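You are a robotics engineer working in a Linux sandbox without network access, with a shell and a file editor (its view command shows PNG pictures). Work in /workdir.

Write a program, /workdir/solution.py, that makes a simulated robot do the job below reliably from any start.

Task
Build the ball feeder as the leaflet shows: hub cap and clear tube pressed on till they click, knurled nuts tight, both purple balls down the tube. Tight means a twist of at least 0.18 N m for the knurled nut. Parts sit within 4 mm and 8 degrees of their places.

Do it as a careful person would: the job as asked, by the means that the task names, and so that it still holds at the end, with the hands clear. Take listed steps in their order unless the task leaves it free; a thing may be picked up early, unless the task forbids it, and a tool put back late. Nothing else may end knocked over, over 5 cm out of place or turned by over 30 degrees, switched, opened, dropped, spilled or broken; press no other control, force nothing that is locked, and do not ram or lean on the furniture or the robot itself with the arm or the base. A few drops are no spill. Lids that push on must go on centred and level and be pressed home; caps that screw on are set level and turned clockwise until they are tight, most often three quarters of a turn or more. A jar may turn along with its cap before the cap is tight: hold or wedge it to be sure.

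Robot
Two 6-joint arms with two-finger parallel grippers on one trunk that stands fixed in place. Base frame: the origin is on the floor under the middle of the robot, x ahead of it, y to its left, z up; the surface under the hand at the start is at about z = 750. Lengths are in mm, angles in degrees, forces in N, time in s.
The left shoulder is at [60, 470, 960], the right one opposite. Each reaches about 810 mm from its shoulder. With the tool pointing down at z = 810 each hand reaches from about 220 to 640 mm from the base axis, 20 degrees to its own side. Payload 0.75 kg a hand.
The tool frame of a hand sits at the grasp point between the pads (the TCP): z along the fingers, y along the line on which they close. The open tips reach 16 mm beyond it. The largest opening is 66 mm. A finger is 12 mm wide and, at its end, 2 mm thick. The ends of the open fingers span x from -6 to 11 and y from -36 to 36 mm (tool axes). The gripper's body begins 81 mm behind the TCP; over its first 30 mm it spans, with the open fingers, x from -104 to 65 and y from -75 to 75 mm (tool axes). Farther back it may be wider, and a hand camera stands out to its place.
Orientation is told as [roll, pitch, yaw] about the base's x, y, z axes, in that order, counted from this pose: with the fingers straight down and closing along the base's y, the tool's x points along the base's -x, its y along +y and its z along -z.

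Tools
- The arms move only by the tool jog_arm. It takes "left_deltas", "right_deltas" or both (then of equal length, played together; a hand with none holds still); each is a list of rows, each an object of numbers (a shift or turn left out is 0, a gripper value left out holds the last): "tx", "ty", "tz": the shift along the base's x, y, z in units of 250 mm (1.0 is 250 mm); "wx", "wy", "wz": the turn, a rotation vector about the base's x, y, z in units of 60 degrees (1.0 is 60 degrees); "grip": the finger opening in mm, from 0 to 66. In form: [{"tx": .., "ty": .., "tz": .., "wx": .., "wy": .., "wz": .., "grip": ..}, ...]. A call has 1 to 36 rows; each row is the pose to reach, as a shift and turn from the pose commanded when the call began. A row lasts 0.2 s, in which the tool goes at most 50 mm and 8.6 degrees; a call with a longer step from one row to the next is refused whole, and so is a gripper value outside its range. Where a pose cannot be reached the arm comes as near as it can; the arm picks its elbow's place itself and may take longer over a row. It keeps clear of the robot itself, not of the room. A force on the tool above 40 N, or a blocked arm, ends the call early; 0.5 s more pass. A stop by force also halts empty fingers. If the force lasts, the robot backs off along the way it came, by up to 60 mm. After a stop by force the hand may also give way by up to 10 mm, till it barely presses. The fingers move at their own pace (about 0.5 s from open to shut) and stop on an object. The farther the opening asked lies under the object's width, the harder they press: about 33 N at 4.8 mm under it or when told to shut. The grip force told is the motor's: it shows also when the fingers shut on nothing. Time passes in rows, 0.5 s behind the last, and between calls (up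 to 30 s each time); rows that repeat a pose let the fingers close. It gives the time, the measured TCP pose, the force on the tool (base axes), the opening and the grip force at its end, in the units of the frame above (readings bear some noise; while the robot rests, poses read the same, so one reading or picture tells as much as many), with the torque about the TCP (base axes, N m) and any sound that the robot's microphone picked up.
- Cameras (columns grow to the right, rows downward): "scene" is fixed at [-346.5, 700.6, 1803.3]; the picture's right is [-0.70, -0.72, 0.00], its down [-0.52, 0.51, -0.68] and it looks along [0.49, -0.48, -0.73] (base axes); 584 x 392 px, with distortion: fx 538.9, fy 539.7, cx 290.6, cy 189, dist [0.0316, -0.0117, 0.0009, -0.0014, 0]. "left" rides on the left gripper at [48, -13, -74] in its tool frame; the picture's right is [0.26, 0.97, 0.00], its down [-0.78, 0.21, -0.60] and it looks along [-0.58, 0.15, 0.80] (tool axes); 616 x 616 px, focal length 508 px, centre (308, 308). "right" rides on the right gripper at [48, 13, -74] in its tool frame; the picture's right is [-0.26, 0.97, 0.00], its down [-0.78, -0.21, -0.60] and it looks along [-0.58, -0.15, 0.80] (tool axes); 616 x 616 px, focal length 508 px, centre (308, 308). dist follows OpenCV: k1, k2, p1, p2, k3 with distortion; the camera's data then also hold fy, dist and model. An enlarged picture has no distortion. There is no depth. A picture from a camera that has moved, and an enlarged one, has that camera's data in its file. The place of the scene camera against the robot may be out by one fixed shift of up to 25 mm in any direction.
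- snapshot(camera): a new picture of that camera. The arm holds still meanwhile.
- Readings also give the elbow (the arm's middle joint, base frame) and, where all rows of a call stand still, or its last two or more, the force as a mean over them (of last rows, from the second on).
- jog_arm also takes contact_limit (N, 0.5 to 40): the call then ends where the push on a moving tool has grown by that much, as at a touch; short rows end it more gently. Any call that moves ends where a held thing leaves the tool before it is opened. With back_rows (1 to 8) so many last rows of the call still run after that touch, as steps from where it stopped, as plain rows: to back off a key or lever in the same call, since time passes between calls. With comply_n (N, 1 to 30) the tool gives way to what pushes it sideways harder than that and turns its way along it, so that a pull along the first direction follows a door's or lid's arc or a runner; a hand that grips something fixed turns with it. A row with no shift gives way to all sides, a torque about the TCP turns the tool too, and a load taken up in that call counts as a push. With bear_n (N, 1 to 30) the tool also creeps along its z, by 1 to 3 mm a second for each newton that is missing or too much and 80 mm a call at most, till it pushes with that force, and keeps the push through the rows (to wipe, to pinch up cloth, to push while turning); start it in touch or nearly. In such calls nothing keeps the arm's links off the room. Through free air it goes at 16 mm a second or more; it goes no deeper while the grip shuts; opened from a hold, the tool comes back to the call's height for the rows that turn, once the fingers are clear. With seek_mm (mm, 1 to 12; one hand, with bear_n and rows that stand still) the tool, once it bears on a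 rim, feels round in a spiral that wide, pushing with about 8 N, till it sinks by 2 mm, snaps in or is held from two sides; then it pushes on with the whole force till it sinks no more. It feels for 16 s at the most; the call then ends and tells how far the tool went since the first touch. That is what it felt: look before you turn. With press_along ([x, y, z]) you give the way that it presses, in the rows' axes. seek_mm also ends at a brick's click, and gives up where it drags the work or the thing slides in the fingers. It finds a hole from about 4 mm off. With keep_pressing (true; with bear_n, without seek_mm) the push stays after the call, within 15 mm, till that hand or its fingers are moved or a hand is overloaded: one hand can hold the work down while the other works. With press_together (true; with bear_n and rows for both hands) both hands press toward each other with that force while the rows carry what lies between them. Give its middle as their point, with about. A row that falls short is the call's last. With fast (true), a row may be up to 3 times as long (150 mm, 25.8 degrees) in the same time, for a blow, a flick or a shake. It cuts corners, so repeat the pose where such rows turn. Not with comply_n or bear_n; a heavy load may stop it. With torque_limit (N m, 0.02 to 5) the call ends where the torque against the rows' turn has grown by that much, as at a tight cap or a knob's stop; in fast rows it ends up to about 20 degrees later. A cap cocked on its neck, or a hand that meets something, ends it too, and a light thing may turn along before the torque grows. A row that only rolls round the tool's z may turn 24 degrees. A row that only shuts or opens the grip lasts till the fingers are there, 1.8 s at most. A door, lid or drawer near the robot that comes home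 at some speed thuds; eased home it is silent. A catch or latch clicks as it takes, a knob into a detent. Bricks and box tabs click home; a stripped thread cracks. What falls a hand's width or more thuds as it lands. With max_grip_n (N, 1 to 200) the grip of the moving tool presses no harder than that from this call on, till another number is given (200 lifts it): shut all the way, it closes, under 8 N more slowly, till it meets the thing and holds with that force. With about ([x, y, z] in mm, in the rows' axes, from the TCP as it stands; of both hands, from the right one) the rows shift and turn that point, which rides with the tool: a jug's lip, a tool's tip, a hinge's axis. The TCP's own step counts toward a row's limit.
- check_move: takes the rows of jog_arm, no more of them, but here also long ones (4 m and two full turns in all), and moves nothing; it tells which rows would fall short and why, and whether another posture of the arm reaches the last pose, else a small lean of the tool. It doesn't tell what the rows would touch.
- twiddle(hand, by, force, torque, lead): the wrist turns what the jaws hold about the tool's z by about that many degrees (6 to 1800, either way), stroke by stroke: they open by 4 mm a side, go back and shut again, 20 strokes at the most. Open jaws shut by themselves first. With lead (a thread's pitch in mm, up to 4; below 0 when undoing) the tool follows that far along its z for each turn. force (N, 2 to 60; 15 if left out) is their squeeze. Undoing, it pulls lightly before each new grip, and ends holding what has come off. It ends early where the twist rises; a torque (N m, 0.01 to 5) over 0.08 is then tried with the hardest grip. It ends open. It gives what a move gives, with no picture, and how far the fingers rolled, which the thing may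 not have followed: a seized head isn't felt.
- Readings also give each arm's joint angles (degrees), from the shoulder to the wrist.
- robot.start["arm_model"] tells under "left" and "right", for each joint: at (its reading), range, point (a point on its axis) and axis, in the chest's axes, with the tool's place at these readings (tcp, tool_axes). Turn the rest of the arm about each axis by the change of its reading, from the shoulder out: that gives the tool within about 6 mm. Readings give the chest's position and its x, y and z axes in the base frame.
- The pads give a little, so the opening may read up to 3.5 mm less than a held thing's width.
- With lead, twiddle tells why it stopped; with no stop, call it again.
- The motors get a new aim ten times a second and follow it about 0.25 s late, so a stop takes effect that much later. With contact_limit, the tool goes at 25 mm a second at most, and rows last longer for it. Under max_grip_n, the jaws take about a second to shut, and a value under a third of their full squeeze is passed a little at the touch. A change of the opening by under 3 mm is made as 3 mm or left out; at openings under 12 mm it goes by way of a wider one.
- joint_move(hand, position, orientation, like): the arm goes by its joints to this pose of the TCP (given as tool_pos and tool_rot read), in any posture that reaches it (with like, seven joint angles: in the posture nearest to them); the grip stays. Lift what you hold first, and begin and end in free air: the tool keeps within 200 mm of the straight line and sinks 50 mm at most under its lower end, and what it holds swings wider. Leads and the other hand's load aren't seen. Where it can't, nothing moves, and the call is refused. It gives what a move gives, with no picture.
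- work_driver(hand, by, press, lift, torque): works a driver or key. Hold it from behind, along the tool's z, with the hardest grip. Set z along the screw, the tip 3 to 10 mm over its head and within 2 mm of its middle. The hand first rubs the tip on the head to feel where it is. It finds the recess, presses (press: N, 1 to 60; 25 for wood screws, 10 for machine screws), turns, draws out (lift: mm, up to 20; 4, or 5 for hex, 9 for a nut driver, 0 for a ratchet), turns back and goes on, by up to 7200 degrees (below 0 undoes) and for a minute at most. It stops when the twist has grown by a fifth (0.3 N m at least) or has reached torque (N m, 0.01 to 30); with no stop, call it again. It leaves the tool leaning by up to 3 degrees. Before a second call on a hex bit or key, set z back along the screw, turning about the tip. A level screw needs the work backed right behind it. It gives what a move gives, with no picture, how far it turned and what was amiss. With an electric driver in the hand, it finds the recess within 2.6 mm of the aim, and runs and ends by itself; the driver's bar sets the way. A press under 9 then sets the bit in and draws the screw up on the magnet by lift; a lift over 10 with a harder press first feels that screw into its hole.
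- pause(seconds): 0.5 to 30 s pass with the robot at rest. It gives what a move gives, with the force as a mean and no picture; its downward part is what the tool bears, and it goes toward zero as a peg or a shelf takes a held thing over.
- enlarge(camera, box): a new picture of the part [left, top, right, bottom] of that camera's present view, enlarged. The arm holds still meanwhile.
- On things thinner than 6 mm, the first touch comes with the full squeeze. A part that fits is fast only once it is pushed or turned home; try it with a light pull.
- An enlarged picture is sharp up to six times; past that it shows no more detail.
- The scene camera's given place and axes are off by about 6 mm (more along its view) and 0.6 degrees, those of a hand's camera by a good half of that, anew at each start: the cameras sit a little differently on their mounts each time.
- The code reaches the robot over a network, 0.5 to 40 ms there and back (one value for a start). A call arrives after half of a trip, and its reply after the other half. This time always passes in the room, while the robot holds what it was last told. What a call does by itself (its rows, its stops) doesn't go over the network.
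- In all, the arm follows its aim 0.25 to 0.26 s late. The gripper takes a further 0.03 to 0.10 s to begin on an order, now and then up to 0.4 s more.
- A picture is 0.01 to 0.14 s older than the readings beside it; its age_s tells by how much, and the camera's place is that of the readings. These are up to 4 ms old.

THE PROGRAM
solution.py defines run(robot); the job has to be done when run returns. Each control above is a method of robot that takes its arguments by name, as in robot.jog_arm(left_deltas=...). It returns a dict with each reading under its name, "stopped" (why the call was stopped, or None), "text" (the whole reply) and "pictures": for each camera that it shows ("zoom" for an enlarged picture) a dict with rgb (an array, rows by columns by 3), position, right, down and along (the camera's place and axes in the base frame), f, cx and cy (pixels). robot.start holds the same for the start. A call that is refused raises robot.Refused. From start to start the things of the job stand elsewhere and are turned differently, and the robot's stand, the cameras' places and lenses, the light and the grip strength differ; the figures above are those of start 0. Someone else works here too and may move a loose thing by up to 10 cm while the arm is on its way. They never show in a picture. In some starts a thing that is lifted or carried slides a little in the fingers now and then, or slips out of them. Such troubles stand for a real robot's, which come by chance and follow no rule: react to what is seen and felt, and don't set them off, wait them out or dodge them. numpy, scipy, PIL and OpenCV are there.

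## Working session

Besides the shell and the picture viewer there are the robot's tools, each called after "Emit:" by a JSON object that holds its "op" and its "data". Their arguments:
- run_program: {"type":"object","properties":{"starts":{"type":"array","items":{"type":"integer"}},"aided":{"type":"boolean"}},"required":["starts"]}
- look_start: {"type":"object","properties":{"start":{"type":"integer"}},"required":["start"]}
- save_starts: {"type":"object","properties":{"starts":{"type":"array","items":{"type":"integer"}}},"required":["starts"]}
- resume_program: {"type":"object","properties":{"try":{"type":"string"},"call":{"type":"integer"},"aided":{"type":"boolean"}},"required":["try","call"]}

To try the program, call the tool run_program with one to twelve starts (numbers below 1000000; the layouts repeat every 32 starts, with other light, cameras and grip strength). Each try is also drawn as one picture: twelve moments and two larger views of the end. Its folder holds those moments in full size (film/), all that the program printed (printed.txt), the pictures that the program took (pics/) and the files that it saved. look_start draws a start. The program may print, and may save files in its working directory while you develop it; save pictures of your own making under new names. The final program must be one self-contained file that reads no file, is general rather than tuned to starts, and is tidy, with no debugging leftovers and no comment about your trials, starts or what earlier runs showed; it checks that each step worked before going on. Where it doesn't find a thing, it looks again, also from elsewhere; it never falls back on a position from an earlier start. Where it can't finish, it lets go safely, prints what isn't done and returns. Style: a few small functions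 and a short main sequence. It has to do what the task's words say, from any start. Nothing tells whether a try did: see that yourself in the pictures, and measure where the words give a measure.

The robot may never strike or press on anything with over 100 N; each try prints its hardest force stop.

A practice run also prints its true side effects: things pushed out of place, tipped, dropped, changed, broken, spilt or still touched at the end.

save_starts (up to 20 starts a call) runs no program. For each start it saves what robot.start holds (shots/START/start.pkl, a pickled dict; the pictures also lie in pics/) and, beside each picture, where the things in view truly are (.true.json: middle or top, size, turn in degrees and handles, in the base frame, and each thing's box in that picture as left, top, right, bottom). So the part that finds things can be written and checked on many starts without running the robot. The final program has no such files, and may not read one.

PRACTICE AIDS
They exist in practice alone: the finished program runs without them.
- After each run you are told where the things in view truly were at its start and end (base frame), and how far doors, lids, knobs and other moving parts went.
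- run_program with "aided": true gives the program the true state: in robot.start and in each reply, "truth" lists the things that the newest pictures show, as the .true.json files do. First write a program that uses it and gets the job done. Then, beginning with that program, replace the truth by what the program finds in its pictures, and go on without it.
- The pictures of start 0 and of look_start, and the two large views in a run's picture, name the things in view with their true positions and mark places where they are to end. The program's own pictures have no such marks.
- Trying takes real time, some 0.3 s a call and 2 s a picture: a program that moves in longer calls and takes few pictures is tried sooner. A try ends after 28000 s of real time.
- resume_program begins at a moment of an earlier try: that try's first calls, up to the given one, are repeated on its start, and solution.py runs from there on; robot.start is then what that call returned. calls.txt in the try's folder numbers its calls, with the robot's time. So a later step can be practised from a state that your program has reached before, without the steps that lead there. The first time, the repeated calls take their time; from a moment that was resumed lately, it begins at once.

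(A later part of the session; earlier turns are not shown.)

```bash
cd /workdir && cat src/i_nut.py src/h_mount.py
```

```text
# ---------------------------------------------------------------- tightening the nuts

KNURL = np.array([0, 0, 10.5])
NUT_GAP = 46
NUT_DOWN = 86  # a nut that stands higher than this is not on the bridge yet
NUT_CAUGHT = 88.5  # a nut that stands higher than this after three turns has not caught the thread
THREAD = 9 * 360  # half as much again as a nut has to be turned


def round_nut(part, yaws, tilt):
    """Tool poses with the pads at the middle of the nut's knurl."""
    return np.array([pose(carry(part.T, KNURL)) @ hand_pose(yaw, tilt) @ pose(-PAD) for yaw in yaws])


def stroke_plan(bench, part):
    """The arm, the tilt and the yaws, in clockwise order, of the best stroke round the nut."""
    yaws, options = np.arange(360, -360, -10), []
    for arm in bench.arms:
        for tilt in range(0, 56, 5):
            tools = round_nut(part, yaws, tilt)
            angles = arm.joints(tools)
            strain = np.maximum(arm.strain(angles), arm.strain(arm.joints(above(tools, 12))))
            good = strain < 1
            lowest = above(tools[good], NUT_DOWN - 3 - part.T[2, 3])
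            good[good] = [finger_room(bench, part, part.T, T, NUT_GAP) > 1 for T in lowest]
            strain[~good | (np.abs(np.diff(angles, axis=0, prepend=angles[:1])).max(1) > 25)] = np.inf
            for count in range(6, 19, 2):
                costs = np.lib.stride_tricks.sliding_window_view(strain, count).max(1)
                first = costs.argmin()
                options.append((costs[first] + tilt / 40 + 8 / count, arm, tilt, yaws[first:first + count]))
    cost, *way = min(options, key=lambda option: option[0])
    say("stroke %.2f" % cost, way[0].side, "tilt", way[1], "yaws", way[2][0], way[2][-1], "sweep", way[2][0] - way[2][-1], way[0].joints(round_nut(part, way[2][[0, -1]], way[1])).round().ravel())
    if not np.isfinite(cost):
        raise Trouble("no hand can turn the nut")
    return way


def follow_nut(bench, part, shift):
    """Notes that the nut has shifted so, and the base with it."""
    bench.move_base(pose(shift * (1, 1, 0)) @ bench.base)
    part.T = above(part.T, shift[2])


def watch_nut(bench, arm, part):
    """Measures where the nut is."""
    score, T = refine([bench.look(arm)], part.kind, part.T, (), (2, 2, 1, .2, .2, .2))
    say("   nut %.2f" % score, T[:3, 3], "pad off", carry(inv(arm.tool()) @ T, KNURL) - PAD)
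    if score < FOUND:
        raise Trouble("the nut is out of sight")
    follow_nut(bench, part, T[:3, 3] - part.T[:3, 3])


def turn(arm, middle, drift, sweep, rate, **options):
    """Turns the hand clockwise about the upright through its point. True if it was resisted.

    To keep the base in place it bears down, aslant against the drift so far, and before a quick
    turn waits for that push.
    """
    tool = arm.tool()
    axis = pose(carry(tool, middle))
    turns = np.r_[np.zeros(5 * (rate > 4)), np.linspace(0, sweep, int(sweep / rate) + 2)]
    poses = forward(arm.joints(np.array([axis @ spin(-a) @ inv(axis) @ tool for a in turns])))
    swings = (poses[1:] - poses[0])[:, :3].reshape(-1, 4)
    pivot = middle - np.linalg.lstsq(swings[:, :3], swings @ np.r_[middle, 1], rcond=.1)[0]
    slant = pose((*np.clip(-drift / 5, -1.5, 1.5), -5))
    down = unit(offset(forward(arm.joints(slant @ tool)), poses[0])[:3])
    try:
        arm.send(offset(poses[1:], poses[0]) * (0, 0, 0, 1, 1, 1), bear_n=8, press_along=down.tolist(),
                 about=(poses[0, :3, :3] @ pivot).tolist(), **options)
    except Resisted:
        return True
    finally:
        arm.aimed, arm.slack = arm.angles, np.zeros(6)
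        say("   by %.1f" % offset(tool, arm.tool())[5], "pivot", pivot - middle)
    return offset(tool, arm.tool())[5] < sweep - 12


def stroke(bench, arm, part, tilt, yaws, rate, **options):
    """Grips the nut, turns it through the yaws, lets go and swings back. True if it resisted."""
    watch_nut(bench, arm, part)
    start = round_nut(part, yaws[:1], tilt)[0]
    arm.straight(start, pace=5)
    line_up(arm, start, [PAD], 1.8, 2)
    middle = carry(inv(arm.tool()) @ part.T, KNURL) * (1, 0, 1)
    arm.grip(0)
    say("   gripped", arm.gap, arm.reply[arm.side + "_grasp_force"], arm.force, arm.torque, "moved", carry(arm.tool(), middle) - carry(part.T, KNURL))
    if arm.gap < 21:
        raise Trouble("the grip missed the nut")
    resisted = turn(arm, middle, (part.T - part.seat)[:2, 3], yaws[0] - yaws[-1], rate, **options)
    bench.allow_slide()
    say("   turned", "RESISTED" * bool(resisted), options, carry(arm.tool(), middle) - carry(part.T, KNURL), arm.force, arm.torque, "about nut %.2f" % (arm.torque + np.cross(arm.tool()[:3, 3] - carry(arm.tool(), middle), arm.force) / 1000)[2])
    arm.push(carry(arm.tool(), middle), (0, 0, max(arm.force[2], 0)))
    arm.grip(NUT_GAP)
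    say("   opened", arm.gap, carry(arm.tool(), middle) - carry(part.T, KNURL), arm.force)
    tools = round_nut(part, yaws, tilt)
    reached = max(2, norm(arm.joints(tools) - arm.angles, axis=1).argmin())
    back = [above(T, min(4.5 * k, 9)) for k, T in enumerate(tools[reached::-1])]
    arm.follow(between(arm.joints(np.array(back))), fast=True)
    return resisted


def pull_up(bench, arm, part, tilt, yaws):
    """Two slow, short strokes and a trial. True if the nut then bears the twist that is asked for."""
    for _ in range(2):
        stroke(bench, arm, part, tilt, yaws[:4], 2, torque_limit=.4)
    return stroke(bench, arm, part, tilt, yaws[:4], 1.5, torque_limit=.19)


def tighten(bench, part):
    """Runs the nut down till it is on the bridge and resists, or the pads have long been slipping."""
    say("=====", "tighten")
    arm, tilt, yaws = stroke_plan(bench, part)
    bench.travel(arm, arm.joints(round_nut(part, yaws, tilt)[0] @ pose((0, 0, -35))), NUT_GAP)
    watch_nut(bench, arm, part)
    arm.straight(above(round_nut(part, yaws, tilt)[0], 9))
    heights = [part.T[2, 3]]
    for turned in range(0, THREAD, yaws[0] - yaws[-1]):
        height = np.median(heights[-3:])
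        if turned > 3 * 360 and height > NUT_CAUGHT:
            break
        down = height < NUT_DOWN
        resisted = stroke(bench, arm, part, tilt, yaws, 8, comply_n=2, torque_limit=.15 if down else .3)
        heights.append(part.T[2, 3])
        if down and resisted and pull_up(bench, arm, part, tilt, yaws):
            break
    arm.straight(above(arm.tool(), 40))
    review(bench, part)
    if part.T[2, 3] > NUT_DOWN:
        part.placed = part.mounted = part.T[2, 3] < NUT_CAUGHT
        raise Trouble("the nut does not run down")


# ---------------------------------------------------------------- mounting

CLICKING = ("cap", "tube")
# Rounds of tries to get a part in: how far beside the seat's middle each one aims.
AIMS = [[(0, 0)] * 3, [(0, 0), (.9, 0), (-.5, .8), (-.5, -.8)],
        [(0, 0), (1.1, 1.1), (-1.1, 1.1), (-1.1, -1.1), (1.1, -1.1)]]


def check_both(bench, arm):
    """Looks at the held part and the work below it. False if the work has moved."""
    view = bench.look(arm)
    check_hold(arm, view)
    arm.place(view)
    return bench.check_base(view)


def hover(bench, arm, part):
    """Brings the part over its seat. Gives the turn that it goes in with."""
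    for sure in (False, True):
        way = best_way(bench, arm, bench.seat(part), part.entry + 30)
        bench.travel(arm, arm.joints(above(bench.seat(part) @ way, part.entry + 30) @ inv(part.hold)))
        if check_both(bench, arm) or sure:
            return way
        bench.find_base()


def has_entered(bench, arm, part, way, ends):
    """Lowers the part just into its seat. A long one that catches at one end only tips in the fingers."""
    seat, long = bench.seat(part) @ way, part.entry > 40
    if lower_to(arm, above(seat, max(part.entry - 4 - 2 * long, 0)) @ inv(part.hold), 7.5) > 1.5:
        return False
    if long:
        check_hold(arm, bench.look(arm))
    say("   ends", carry(arm.tool() @ part.hold @ inv(way), ends)[:, 2] - seat[2, 3] - part.entry)
    return not long or carry(arm.tool() @ part.hold @ inv(way), ends)[:, 2].max() < seat[2, 3] + part.entry - 2


def slide_in(bench, arm, part, way, aim):
    """Lowers the part into its seat as far as it slides. False if it met a rim and was lifted again."""
    def tool(height):
        return pose((*aim, height)) @ bench.seat(part) @ way @ inv(part.hold)

    arm.straight(tool(part.entry + 16), pace=7)
    check_both(bench, arm)
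    arm.straight(tool(part.entry + 4), pace=4)
    ends = np.outer((-1, 1), (part.kind.shape.high[0] * (not part.kind.round), 0, 0))
    line_up(arm, tool(part.entry + 4), carry(part.hold @ inv(way), ends), .5, 8, leeway=4)
    arm.aimed = arm.angles
    entered = part.entry == 0 or has_entered(bench, arm, part, way, ends)
    if entered and lower_to(arm, tool(0), 7.5) < 3.5:
        say("   left %.1f" % (arm.tool() - tool(0))[2, 3], arm.force)
        return True
    say("   RIM", offset(arm.tool() @ part.hold, tool(0) @ part.hold), aim)
    arm.relax()
    arm.straight(above(arm.tool(), 12), tool(part.entry + 26))
    return False


def insert(bench, arm, part):
    """Tries to slide the part in, and measures the work anew after each round of tries."""
    for aims in AIMS:
        way = hover(bench, arm, part)
        if any(slide_in(bench, arm, part, way, aim) for aim in aims):
            return
        bench.find_base()
    raise Trouble("the %s does not go in" % part.name)


def press(arm, point):
    """Presses down on the point harder and harder. True once something clicks."""
    lowest = arm.tool()[2, 3] - 8
    for force in (8, 13, 18, 23, 28, 32, 32):
        if arm.clicked or arm.tool()[2, 3] < lowest:
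            break
        arm.push(point, .8 * (arm.force * (.5, .5, 1) - (0, 0, force)))
        say("   push", force, arm.tool()[:3, 3], arm.force)
    return arm.clicked


def mount(bench, part):
    """Fetches the part and puts it on its seat."""
    say("=====", part.name)
    arm = fetch(bench, part)
    arm.clicked = False
    insert(bench, arm, part)
    part.placed = part.name not in CLICKING or press(arm, bench.seat(part)[:3, 3])
    let_go(bench, arm)
    if not part.placed:
        raise Trouble("the %s did not click" % part.name)


def has_jammed(bench, part):
    """Whether a plate is on both posts, but was last seen stuck on its way down."""
    if part.entry < 40 or part.T is None:
        return False
    step = offset(part.T, bench.seat(part))
    return norm(step[:2]) < 5 and step[2] < part.entry - 4 and lean(part.T) < 15


def tamp(bench, part):
    """Presses the higher end of a jammed plate down with the shut fingers."""
    top, options = part.kind.shape.solids[0].high[2], []
    point = max(carry(part.T, [(x, 0, top) for x in (-36, 36)]), key=lambda end: end[2])
    depth = point[2] - bench.seat(part)[2, 3] - top
    tools = np.array([pose(point - (0, 0, depth)) @ hand_pose(yaw, tilt) @ pose(-TIP)
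                      for yaw in range(0, 360, 15) for tilt in range(0, 46, 5)])
    for arm in bench.arms:
        costs = reach_costs(arm, tools, depth + 45)
        options += [(costs[i] + crowding(finger_room(bench, part, bench.seat(part), tools[i], 0)), arm, tools[i])
                    for i in np.argsort(costs)[:40]]
    cost, arm, tool = min(options, key=lambda option: option[0])
    say("=====", "tamp", cost, arm.side, point, depth, lean(tool))
    if not np.isfinite(cost):
        raise Trouble("no hand can press the %s down" % part.name)
    bench.travel(arm, arm.joints(above(tool, depth + 45)), 0)
    bench.look(arm)
    arm.straight(above(tool, depth + 8))
    arm.aimed = arm.angles
    lower_to(arm, above(tool, -1), 10)
    arm.relax()
    arm.straight(above(tool, depth + 45))
    part.T, part.placed = bench.seat(part), True


def review(bench, part):
    """Looks at the work and measures where the part sits. Trouble if that is not its seat."""
    kind, part.mounted = part.kind, False
    views, best = bench.find_base(), (FOUND, None)
    seat, others = bench.seat(part), bench.things([part])
    if part.name == "nut":
        seat[2, 3] = min(part.T[2, 3], seat[2, 3])
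    for turns in ((), (-70, 0, 70)):
        views += bench.view_round(bench.busy, seat[:3, 3], 220, turns)
        score, T = refine(views, kind, seat, others, (1, 1, 2, 2, 2, 2))
        step = offset(T, seat)
        seated = norm(step[:3]) < 3 and norm(step[3:]) < 5
        upright, met = fit(views, kind.shape, pose(step[:3] * seated) @ seat, (.7, .7, .7, .1, .1, 1.5),
                           FINE[1:4], others)
        say("   review %.2f met %.2f" % (score, met), offset(T, bench.seat(part)), offset(upright, bench.seat(part)))
        if seated if score > FOUND else met > .5:
            part.T, part.mounted = upright, True
            return
        best = max(best, (score, T), key=lambda result: result[0])
    part.T, part.placed, part.fall = best[1], False, seat[:3, 3]
    raise Trouble("the %s does not sit in its place" % part.name)


def review_balls(bench, ball):
    """Looks for the last ball at the foot of the tube: it stands that high only on top of the first."""
    ball.T, ball.leads, tube = None, [], ball.host
    if ball is not bench.parts[-1]:
        return
    views = bench.find_base()
    for turns in ((), (-60, 0, 60)):
        views += bench.view_round(bench.busy, tube.T[:3, 3], 200, turns, 15)
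        crown = carry(tube.T, patch(3, 1.5, (9,)))
        tints = [view.purpleness(crown) for view in views if view.shows(crown, bench.things([tube])).all()]
        say("   balls", np.array(tints))
        if tints and np.median(tints) > .05:
            return
    ball.placed = False
    raise Trouble("the tube does not show both balls")
```

```bash
cd /workdir && sed -n '406,625p' runs/028_start0/log.txt | grep -v "look \[" | cut -c1-230
```

```text
 352  688.9 ===== tighten
 352  688.9 stroke 0.44 left tilt 0 yaws 360 190 sweep 170 [-44.  34.  76.  -1.  68. -45. -44.  34.  78.  -1.  67. 125.]
 354  695.5    nut 0.66 [32.59 62.76 88.29] pad off [-3.92 -4.87 32.76]
 356  697.2    nut 0.66 [32.47 62.76 88.34] pad off [1.24 2.1  9.04]
 357  698.7    line_up 0.90 [-0.5  -0.74 -2.36] [0.34 0.01 0.26]
 358  702.0    line_up 1.00 [-0.97 -0.27 -1.6 ] [ 0.14 -0.18  0.05]
 360  706.3    gripped 24.8 33.2 [ 0.4 -0.1  2.3] [-0.01 -0.01  0.03] moved [-0.4   0.11 -0.91]
 361  712.2    by 169.4 pivot [ 0.03  0.05 -0.  ]
 361  712.2    turned  {'comply_n': 2, 'torque_limit': 0.3} [ 0.13 -0.18 -1.45] [-1.6  2.4  9.6] [ 0.1  -0.07  0.06] about nut 0.05
 363  714.5    opened 45.8 [ 0.56 -1.14 -1.37] [ 1.1 -1.1 -0.5]
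 365  717.0    nut 0.63 [32.5  62.94 88.41] pad off [-1.37 -0.92  9.38]
 366  718.7    line_up 0.82 [0.72 0.39 1.62] [ 0.03 -0.36 -0.47]
 367  719.6    gripped 24.4 33.1 [-0.3 -1.1 -1.5] [-0.14 -0.19 -0.03] moved [-0.32 -0.18  0.11]
 368  725.5    by 169.1 pivot [0.07 0.04 0.  ]
 368  725.5    turned  {'comply_n': 2, 'torque_limit': 0.3} [-0.74 -0.37 -1.1 ] [-2.7  1.7 10. ] [0.03 0.02 0.03] about nut 0.02
 370  727.6    opened 46.3 [-0.32 -1.23 -1.02] [ 1.  -0.1 -0.9]
 372  730.1    nut 0.72 [32.24 63.2  87.86] pad off [-0.68 -1.91 10.31]
 373  731.8    line_up 1.18 [-1.13 -0.34  2.17] [-0.28 -0.07 -0.48]
 374  733.2    gripped 24.6 32.7 [ 2.8 -1.9 -0.3] [-0.03 -0.09 -0.01] moved [-0.49 -0.2   0.37]
 375  739.3    by 169.2 pivot [0.04 0.07 0.  ]
 375  739.3    turned  {'comply_n': 2, 'torque_limit': 0.3} [ 0.3  -0.42 -0.76] [-0.4  1.9 12.8] [0.02 0.1  0.07] about nut 0.06
 377  741.3    opened 45.5 [ 0.23 -0.55 -0.36] [-1.6  1.7 -0.8]
 379  743.8    nut 0.70 [32.29 63.42 87.47] pad off [-0.16  1.72 11.12]
 380  745.7    line_up 0.83 [ 0.82 -0.09  1.94] [-0.27 -0.28  0.1 ]
 381  747.2    gripped 24.8 32.9 [ 3.1 -4.3  0.3] [ 0.06 -0.06 -0.02] moved [ 0.12 -0.14  0.18]
 382  753.1    by 169.3 pivot [0.03 0.04 0.  ]
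 382  753.1    turned  {'comply_n': 2, 'torque_limit': 0.3} [-0.31 -0.5  -0.92] [-4.1  2.2 13.1] [-0.14 -0.08  0.05] about nut 0.04
 384  755.1    opened 45.8 [-0.21 -0.51 -0.62] [-1.4  1.3 -0.6]
 386  757.7    nut 0.69 [32.54 63.74 86.7 ] pad off [ 1.06 -0.54 10.9 ]
 387  759.4    line_up 1.01 [0.08 1.01 1.21] [ 0.12 -0.16 -0.59]
 388  760.3    gripped 24.3 32.8 [ 2.7 -3.5  0.7] [-0.11 -0.11 -0.04] moved [ 0.11 -0.48  0.01]
 389  766.2    by 169.3 pivot [0.05 0.05 0.  ]
 389  766.2    turned  {'comply_n': 2, 'torque_limit': 0.3} [-0.09 -0.81 -0.95] [-3.2  3.2 11. ] [-0.03 -0.14  0.05] about nut 0.04
 391  768.2    opened 46.3 [ 0.53 -1.58 -0.77] [ 0.7 -0.3  0. ]
 393  770.8    nut 0.64 [32.75 63.44 86.42] pad off [-1.18 -0.08  9.75]
 394  772.5    line_up 0.92 [0.39 0.83 2.5 ] [-0.08 -0.17 -0.4 ]
 395  773.9    gripped 24.8 32.8 [ 5.2 -4.8 -0.7] [ 0.23  0.04 -0.04] moved [-0.28 -0.56 -0.12]
 396  779.8    by 169.3 pivot [0.04 0.04 0.  ]
 396  779.8    turned  {'comply_n': 2, 'torque_limit': 0.3} [ 0.3  -0.58 -0.92] [-3.2  3.5  6.2] [-0.18 -0.15  0.  ] about nut -0.01
 398  781.9    opened 45.6 [ 0.31 -0.71 -0.82] [-2.3  2.1  0.4]
 400  784.4    nut 0.63 [32.79 63.3  86.19] pad off [-0.76 -1.12  4.19]
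 401  785.9    line_up 0.52 [ 0.52 -0.04  1.41] [-0.07 -0.59  0.19]
 402  786.8    gripped 24.8 33.7 [ 5.3 -6.6  0.3] [0.31 0.14 0.04] moved [ 0.03 -0.2   0.06]
 403  792.8    by 169.1 pivot [0.07 0.04 0.  ]
 403  792.8    turned  {'comply_n': 2, 'torque_limit': 0.3} [-0.33 -0.24 -0.86] [-4.2  4.1 14.4] [-0.09 -0.01  0.08] about nut 0.07
 405  794.8    opened 45.6 [ 1.26 -2.05 -0.61] [ 0.5 -1.2 -0.7]
 407  797.4    nut 0.65 [33.04 63.47 85.45] pad off [-0.05 -1.22 11.46]
 408  799.1    line_up 0.75 [ 0.7  -0.26  1.51] [ 0.02 -0.38 -0.21]
 409  800.0    gripped 24.2 33.4 [ 1.3 -1.3  0.4] [-0.07 -0.11  0.02] moved [-0.01 -0.06 -0.11]
 410  805.9    by 169.4 pivot [0.07 0.04 0.  ]
 410  805.9    turned  {'comply_n': 2, 'torque_limit': 0.3} [ 0.01 -0.56 -1.3 ] [-2.5  2.5 10. ] [-0.05 -0.16  0.06] about nut 0.05
 412  808.2    opened 46.3 [ 1.16 -1.66 -1.35] [ 2.6 -3.   0.2]
 414  810.7    nut 0.65 [33.09 63.37 85.12] pad off [-2.03 -0.91  8.71]
 415  812.4    line_up 0.06 [-0.04  0.04  1.36] [-0.28 -0.18  0.03]
 416  813.4    gripped 24.8 32.9 [ 3.9 -4.7  0.1] [ 0.24  0.14 -0.01] moved [ 0.22  0.04 -0.01]
 417  819.3    by 169.2 pivot [0.03 0.05 0.  ]
 417  819.3    turned  {'comply_n': 2, 'torque_limit': 0.3} [-0.39 -0.49 -1.16] [-4.5  3.2 14.2] [ 0.08 -0.03  0.1 ] about nut 0.09
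 419  821.4    opened 45.8 [ 0.55 -1.07 -0.49] [-1.7  1.7 -0.4]
 421  824.0    nut 0.63 [34.04 62.98 84.57] pad off [-1.3  -1.5  10.37]
 422  825.6    line_up 2.63 [-0.73  2.52  1.74] [ 0.01 -0.07 -0.42]
 423  828.4    line_up 1.40 [ 1.01 -0.97  0.53] [ 0.01 -0.17 -0.41]
 424  829.8    gripped 24.8 33.2 [ 0.3 -0.8  5. ] [ 0.17  0.14 -0.04] moved [-0.18  0.17 -0.12]
 425  835.8    by 169.7 pivot [ 0.04  0.03 -0.  ]
 425  835.8    turned  {'comply_n': 2, 'torque_limit': 0.15} [ 0.31  0.19 -0.63] [-1.5  1.3  7.8] [-0.18 -0.17  0.01] about nut 0.01
 427  837.8    opened 45.6 [ 0.31  0.37 -0.53] [ 0.  -0.1 -0.9]
 429  840.3    nut 0.70 [34.16 63.38 84.12] pad off [ 0.76 -0.76  9.68]
 430  842.0    line_up 1.06 [1.06 0.   1.97] [-0.27 -0.89 -0.02]
 431  842.9    gripped 24.3 33.1 [ 5.9 -5.7  0. ] [0.16 0.14 0.01] moved [-0.15 -0.24  0.05]
 432  848.9    by 169.0 pivot [0.07 0.04 0.  ]
 432  848.9    turned  {'comply_n': 2, 'torque_limit': 0.15} [ 0.26 -0.02 -0.8 ] [-3.   2.9 11.8] [-0.11 -0.12  0.08] about nut 0.07
 434  851.1    opened 46.3 [ 1.44 -2.12 -0.85] [ 1.5 -1.   0.7]
 436  853.6    nut 0.65 [34.33 63.51 83.6 ] pad off [-3.06 -0.4   7.94]
 437  855.4    line_up 0.21 [-0.21  0.03  1.5 ] [-0.38 -0.19  0.19]
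 438  856.8    gripped 24.8 32.7 [ 4.4 -4.6 -0.6] [0.26 0.12 0.03] moved [ 0.03 -0.08 -0.14]
 439  862.7    by 169.5 pivot [0.03 0.05 0.  ]
 439  862.7    turned  {'comply_n': 2, 'torque_limit': 0.15} [-0.46 -0.43 -1.19] [-3.7  4.9  8.4] [-0.09 -0.18  0.04] about nut 0.02
 441  864.8    opened 45.8 [ 0.48 -1.4  -1.22] [-0.4  0.   1.6]
 443  867.3    nut 0.64 [34.38 63.56 83.39] pad off [-1.25 -1.86  2.76]
 444  868.8    line_up 0.79 [ 0.42  0.67 -0.14] [ 0.11 -0.17 -0.43]
 445  869.7    gripped 24.8 33.0 [ 0.5 -2.5  0.7] [-0.23 -0.16 -0.05] moved [-0.09 -0.15  0.11]
 446  875.8     jog_arm {'bear_n': 8, 'press_along': [-0.09343461032539077, -0.06097594690505363, -0.9937564628682294], 'about': [-2.7677622162817612, -0.39378662899053674, -12.172373423236564], 'comply_n': 2, 'torque_limit': 0.15
 446  875.8    by 145.6 pivot [0.05 0.04 0.  ]
 446  875.8    turned RESISTED {'comply_n': 2, 'torque_limit': 0.15} [-0.87 -1.   -1.42] [-1.1 -0.3  5.4] [ 0.02  0.06 -0.12] about nut -0.12
 448  877.8    opened 46.3 [-1.   -0.96 -1.22] [ 0.6  0.8 -1.4]
 450  880.0    nut 0.68 [34.49 63.61 82.92] pad off [-0.06 -1.11 14.78]
 451  881.8    line_up 1.26 [-0.91  0.88  3.28] [-0.58 -0.5   0.05]
 452  882.8    gripped 24.4 32.8 [ 4.1 -4.  -0.2] [0.3  0.05 0.06] moved [ 0.13 -0.44 -0.05]
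 453  887.7    by 27.9 pivot [0.06 0.14 0.  ]
 453  887.7    turned  {'torque_limit': 0.4} [ 1.94 -1.24 -1.04] [-2.5  3.9  7.3] [0.09 0.04 0.27] about nut 0.28
 455  889.7    opened 45.8 [ 1.54 -2.42 -0.57] [-2.7  2.1  0.2]
 457  891.1    nut 0.63 [34.71 63.35 83.12] pad off [-1.08 -1.09  2.35]
 458  892.4    line_up 2.05 [-0.44  2.01 -1.66] [0.01 0.31 0.34]
 459  895.1    line_up 0.41 [ 0.41 -0.05  1.88] [ 0.02 -0.19 -0.06]
 460  896.0    gripped 24.8 33.0 [ 0.3 -0.8  6.5] [0.13 0.16 0.  ] moved [ 0.1  -0.15 -0.2 ]
 461  900.7     jog_arm {'bear_n': 8, 'press_along': [-0.1064216288686886, -0.05253550554649028, -0.9929322522538533], 'about': [-2.805384490755349, -0.26068265213283126, -10.148944117734708], 'torque_limit': 0.4} | stopped in row
 461  900.7    by 20.4 pivot [0.03 0.09 0.  ]
 461  900.7    turned RESISTED {'torque_limit': 0.4} [ 1.25 -0.7  -1.4 ] [-0.3 -0.4  3.9] [ 0.08  0.03 -0.04] about nut -0.04
 463  902.8    opened 46.4 [ 1.24 -0.84 -1.21] [ 0.7 -0.5 -0.3]
 465  903.9    nut 0.65 [37.02 64.   79.47] pad off [ 1.14  0.2  15.12]
 466  906.4    line_up 1.26 [1.01 0.75 1.23] [-0.28  0.    0.05]
 467  907.4    gripped 24.8 32.3 [-0.1  1.2  4.4] [ 0.   -0.03  0.03] moved [-0.22 -0.86 -0.29]
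 468  912.9    by 29.0 pivot [0.03 0.07 0.  ]
 468  912.9    turned  {'torque_limit': 0.19} [ 0.42 -2.47 -1.1 ] [ 1.3 -1.5 11.7] [0.15 0.12 0.12] about nut 0.12
 470  914.9    opened 45.6 [ 0.35 -2.55 -0.71] [-0.8  0.9 -0.8]
 472  916.3    nut 0.68 [37.05 64.01 79.36] pad off [-0.77 -0.35  6.06]
 473  918.3    line_up 0.37 [ 0.37  0.03 -0.68] [-0.19 -0.09 -0.34]
 474  919.3    gripped 24.6 33.1 [-1.2  0.8  4.5] [0.09 0.02 0.  ] moved [ 0.22 -0.77  0.17]
 475  921.4     jog_arm {'bear_n': 8, 'press_along': [-0.19675976475497187, -0.07812483643996075, -0.9773341828181379], 'about': [-2.7587792166008, -0.3956287963724994, -12.71887391816672], 'comply_n': 2, 'torque_limit': 0.15} | s
 475  921.4    by 8.0 pivot [ 0.03  0.04 -0.  ]
 475  921.4    turned RESISTED {'comply_n': 2, 'torque_limit': 0.15} [ 0.57 -1.33 -0.37] [-1.5  1.7 -2.1] [-0.1 -0.1 -0.2] about nut -0.20
 477  923.4    opened 46.1 [ 0.77 -1.58 -0.38] [ 1.7 -1.5  0.7]
 479  924.7    nut 0.69 [37.09 64.24 79.22] pad off [-0.7  -0.04  6.06]
 480  926.6    line_up 0.61 [ 0.54 -0.29 -0.3 ] [ 0.02 -0.1  -0.25]
 481  927.5    gripped 24.5 32.8 [ 0.4 -1.5  1. ] [-0.13 -0.07 -0.03] moved [0.28 0.03 0.08]
 482  930.9     jog_arm {'bear_n': 8, 'press_along': [-0.19813393415038233, -0.0872426332047556, -0.9762846240157591], 'about': [-2.6006689630252136, -0.39391857961581367, -12.332540169514045], 'torque_limit': 0.4} | stopped in ro
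 482  930.9    by 13.8 pivot [ 0.02  0.07 -0.  ]
 482  930.9    turned RESISTED {'torque_limit': 0.4} [ 2.35 -1.13 -0.73] [ 1.9 -1.2  2.6] [ 0.19  0.11 -0.08] about nut -0.08
 484  933.0    opened 46.3 [ 2.03 -0.95 -0.62] [-1.3  0.7 -1.6]
 486  934.3    nut 0.72 [36.88 65.13 79.29] pad off [2.34 0.14 9.12]
 487  936.6    line_up 1.37 [ 0.97 -0.96 -0.13] [ 0.02 -0.11  0.06]
 488  937.6    gripped 24.5 33.0 [-0.9  1.   2.7] [-0.2  -0.06 -0.04] moved [-0.09  0.46 -0.5 ]
 489  940.9     jog_arm {'bear_n': 8, 'press_along': [-0.1899563784534646, -0.12162158518361249, -0.9742303445809258], 'about': [-2.175601702612774, -0.3306177616791429, -12.157943348346837], 'torque_limit': 0.4} | stopped in row 
 489  940.9    by 11.8 pivot [0.02 0.07 0.  ]
 489  940.9    turned RESISTED {'torque_limit': 0.4} [ 0.55 -0.07 -1.55] [-0.1  0.   4.2] [ 0.17 -0.01 -0.03] about nut -0.03
 491  942.9    opened 46.4 [ 0.55 -0.09 -1.36] [ 0.8 -0.1 -0.7]
 493  944.2    nut 0.73 [36.89 66.43 79.08] pad off [ 2.2   2.14 11.46]
 494  946.8    line_up 1.31 [ 0.95 -0.9   1.89] [-0.08  0.19 -0.03]
 495  947.7    gripped 24.5 33.2 [-0.6  0.6  3.2] [0.14 0.01 0.  ] moved [-0.59 -0.41  0.39]
 496  956.0    by 28.3 pivot [ 0.01  0.04 -0.  ]
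 496  956.0    turned  {'torque_limit': 0.19} [-0.21 -1.7  -0.08] [-0.7 -0.1 10.5] [0.37 0.11 0.22] about nut 0.22
 498  958.1    opened 46.3 [-0.77 -3.28  0.39] [ 0.4 -0.6 -0.4]
 500  959.4    nut 0.69 [37.03 66.85 79.38] pad off [ 0.33 -2.39  4.88]
 501  961.1    line_up 1.25 [-1.18  0.39 -0.78] [0.12 0.29 0.07]
 502  962.0    gripped 24.1 32.4 [ 1.3 -2.2 -0.7] [ 0.01 -0.03  0.03] moved [-0.1 -0.7  0.1]
 503  963.9     jog_arm {'bear_n': 8, 'press_along': [-0.19405720211715877, -0.18681002781637054, -0.963038844395026], 'about': [-4.244477994318241, -0.41203348922050015, -12.86193627726984], 'comply_n': 2, 'torque_limit': 0.15} |
 503  963.9    by 3.0 pivot [ 0.03  0.06 -0.  ]
 503  963.9    turned RESISTED {'comply_n': 2, 'torque_limit': 0.15} [ 1.27 -0.99 -0.3 ] [ 2.2 -1.8  0.7] [ 0.03  0.09 -0.22] about nut -0.23
 505  965.8    opened 46.2 [ 0.32 -0.24 -0.34] [-1.9  0.7 -0.7]
 507  967.1    nut 0.72 [37.06 67.14 79.22] pad off [-0.11 -0.05  6.54]
 508  969.4    line_up 1.35 [ 0.86 -1.04  0.3 ] [-0.08 -0.11 -0.04]
 509  970.8    gripped 24.2 33.1 [-1.3  1.8  2.7] [-0.13 -0.11  0.07] moved [-0.09 -0.13 -0.54]
 510  975.8    by 28.8 pivot [ 0.02  0.06 -0.  ]
 510  975.8    turned  {'torque_limit': 0.4} [ 0.22 -1.65 -1.51] [-0.5 -0.2  9.7] [0.32 0.06 0.18] about nut 0.18
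 512  977.8    opened 45.8 [-0.62 -4.47 -1.46] [0.5 0.5 1.3]
 514  979.1    nut 0.65 [37.13 67.59 79.34] pad off [ 0.15 -2.35  3.58]
 515  980.6    line_up 0.71 [ 0.31  0.64 -0.6 ] [-0.18 -0.11 -0.14]
 516  981.5    gripped 24.8 32.3 [ 4.4 -5.6  0.4] [0.16 0.03 0.04] moved [ 0.04 -1.09 -0.54]
 517  986.9    by 28.1 pivot [ 0.02  0.07 -0.  ]
 517  986.9    turned  {'torque_limit': 0.4} [ 3.08 -3.82 -2.35] [-1.5  1.9  8.1] [0.2  0.11 0.17] about nut 0.17
 519  988.9    opened 46.4 [-1.53 -9.2  -2.14] [-2.   2.1  0.5]
 521  990.3    nut 0.69 [37.11 67.66 79.38] pad off [ 1.34 -2.38  3.96]
 522  991.9    line_up 0.37 [ 0.29 -0.24 -1.44] [-0.18 -0.01 -0.05]
 523  993.4    gripped 24.8 32.6 [0.4 0.2 0. ] [-0.13 -0.09  0.02] moved [-0.48 -0.41 -0.93]
 524  994.5     jog_arm {'bear_n': 8, 'press_along': [-0.19602867229160098, -0.21688542753536524, -0.9563124337591736], 'about': [-2.7878718917934577, -0.38828271102368855, -13.487709228248367], 'torque_limit': 0.19} | stopped in 
 524  994.5    by 1.3 pivot [ 0.02  0.07 -0.  ]
 524  994.5    turned RESISTED {'torque_limit': 0.19} [-0.04 -0.45 -1.05] [-1.   0.7  4.5] [-0.03  0.02 -0.2 ] about nut -0.20
 526  996.6    opened 45.8 [-0.25 -0.5  -0.84] [ 0.8 -0.5  0.2]
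 532 1004.1    base [ 0.33 -0.53  1.02] at [5.35 4.42 0.96] met 0.37
 532 1004.1    base [ 0.98 -1.16  3.12] at [6.   3.8  3.06] met 0.82
 532 1004.1    review 0.73 met 0.48 [ 0.37  0.16 -7.56 -0.3  -0.86 -0.14] [  0.42  -0.08 -10.44  -0.    -0.     0.16]
 538 1013.0    review 0.77 met 0.41 [-0.03  0.08 -6.47 -0.9  -0.76  0.17] [ 0.07  0.09 -9.55 -0.   -0.   -0.04]
 538 1013.0 TROUBLE the nut does not sit in its place
 546 1023.7    base [-0.01 -0.01  0.01] at [5.99 3.79 3.07] met 0.84
 546 1023.7 ===== nut
 552 1031.0 plan nut cost 1.8 [('left', [0.0, 0.0, 7.5], 'tilts', [4, 0], array([35., 67., 90.]))]
 554 1040.9    track 0.83 [-0.19 -0.22  0.06  0.07  0.03 -0.14]
 556 1042.6    track 0.86 [-0.02  0.07  0.2   0.16  0.11  0.19]
 558 1045.6    line_up 1.01 [ 0.95 -0.33  0.05] [-0.09  0.07  0.07]
 559 1046.8    closed 24.4 32.7 moved [ 0.03  0.31  0.12  0.    0.01 -0.1 ]
 562 1051.0    hold 0.41 [-0.01  0.08 -0.29 -0.    0.34  0.  ] gap 25.0
 562 1051.0    other 0.42
 562 1051.0    base [-0.07 -0.21  0.47] at [5.92 3.58 3.54] met 0.19
 563 1053.2     jog_arm {} | stops so far: 1 | stopped in row 7 (left hand): the arm was blocked; the commanded pose is now the measured one
 563 1053.2 TROUBLE the left arm: stopped in row 7 (left hand): the arm was blocked; the commanded pose is now the measured one
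 564 1054.7     pause {'seconds': 1} | stops so far: 1
 565 1055.8     jog_arm {} | stops so far: 1
 566 1057.4     pause {'seconds': 1} | stops so far: 1
 567 1058.5     jog_arm {} | stops so far: 1
 568 1060.8     jog_arm {} | stops so far: 1 | stopped in row 7 (left hand): the held thing left the tool; the commanded pose is now the measured one
 568 1060.8 TROUBLE the left arm: stopped in row 7 (left hand): the held thing left the tool; the commanded pose is now the measured one
 569 1062.3     pause {'seconds': 1} | stops so far: 1
 569 1062.3    LOST nut 0.0 [ 67.24 185.77 196.87]
```

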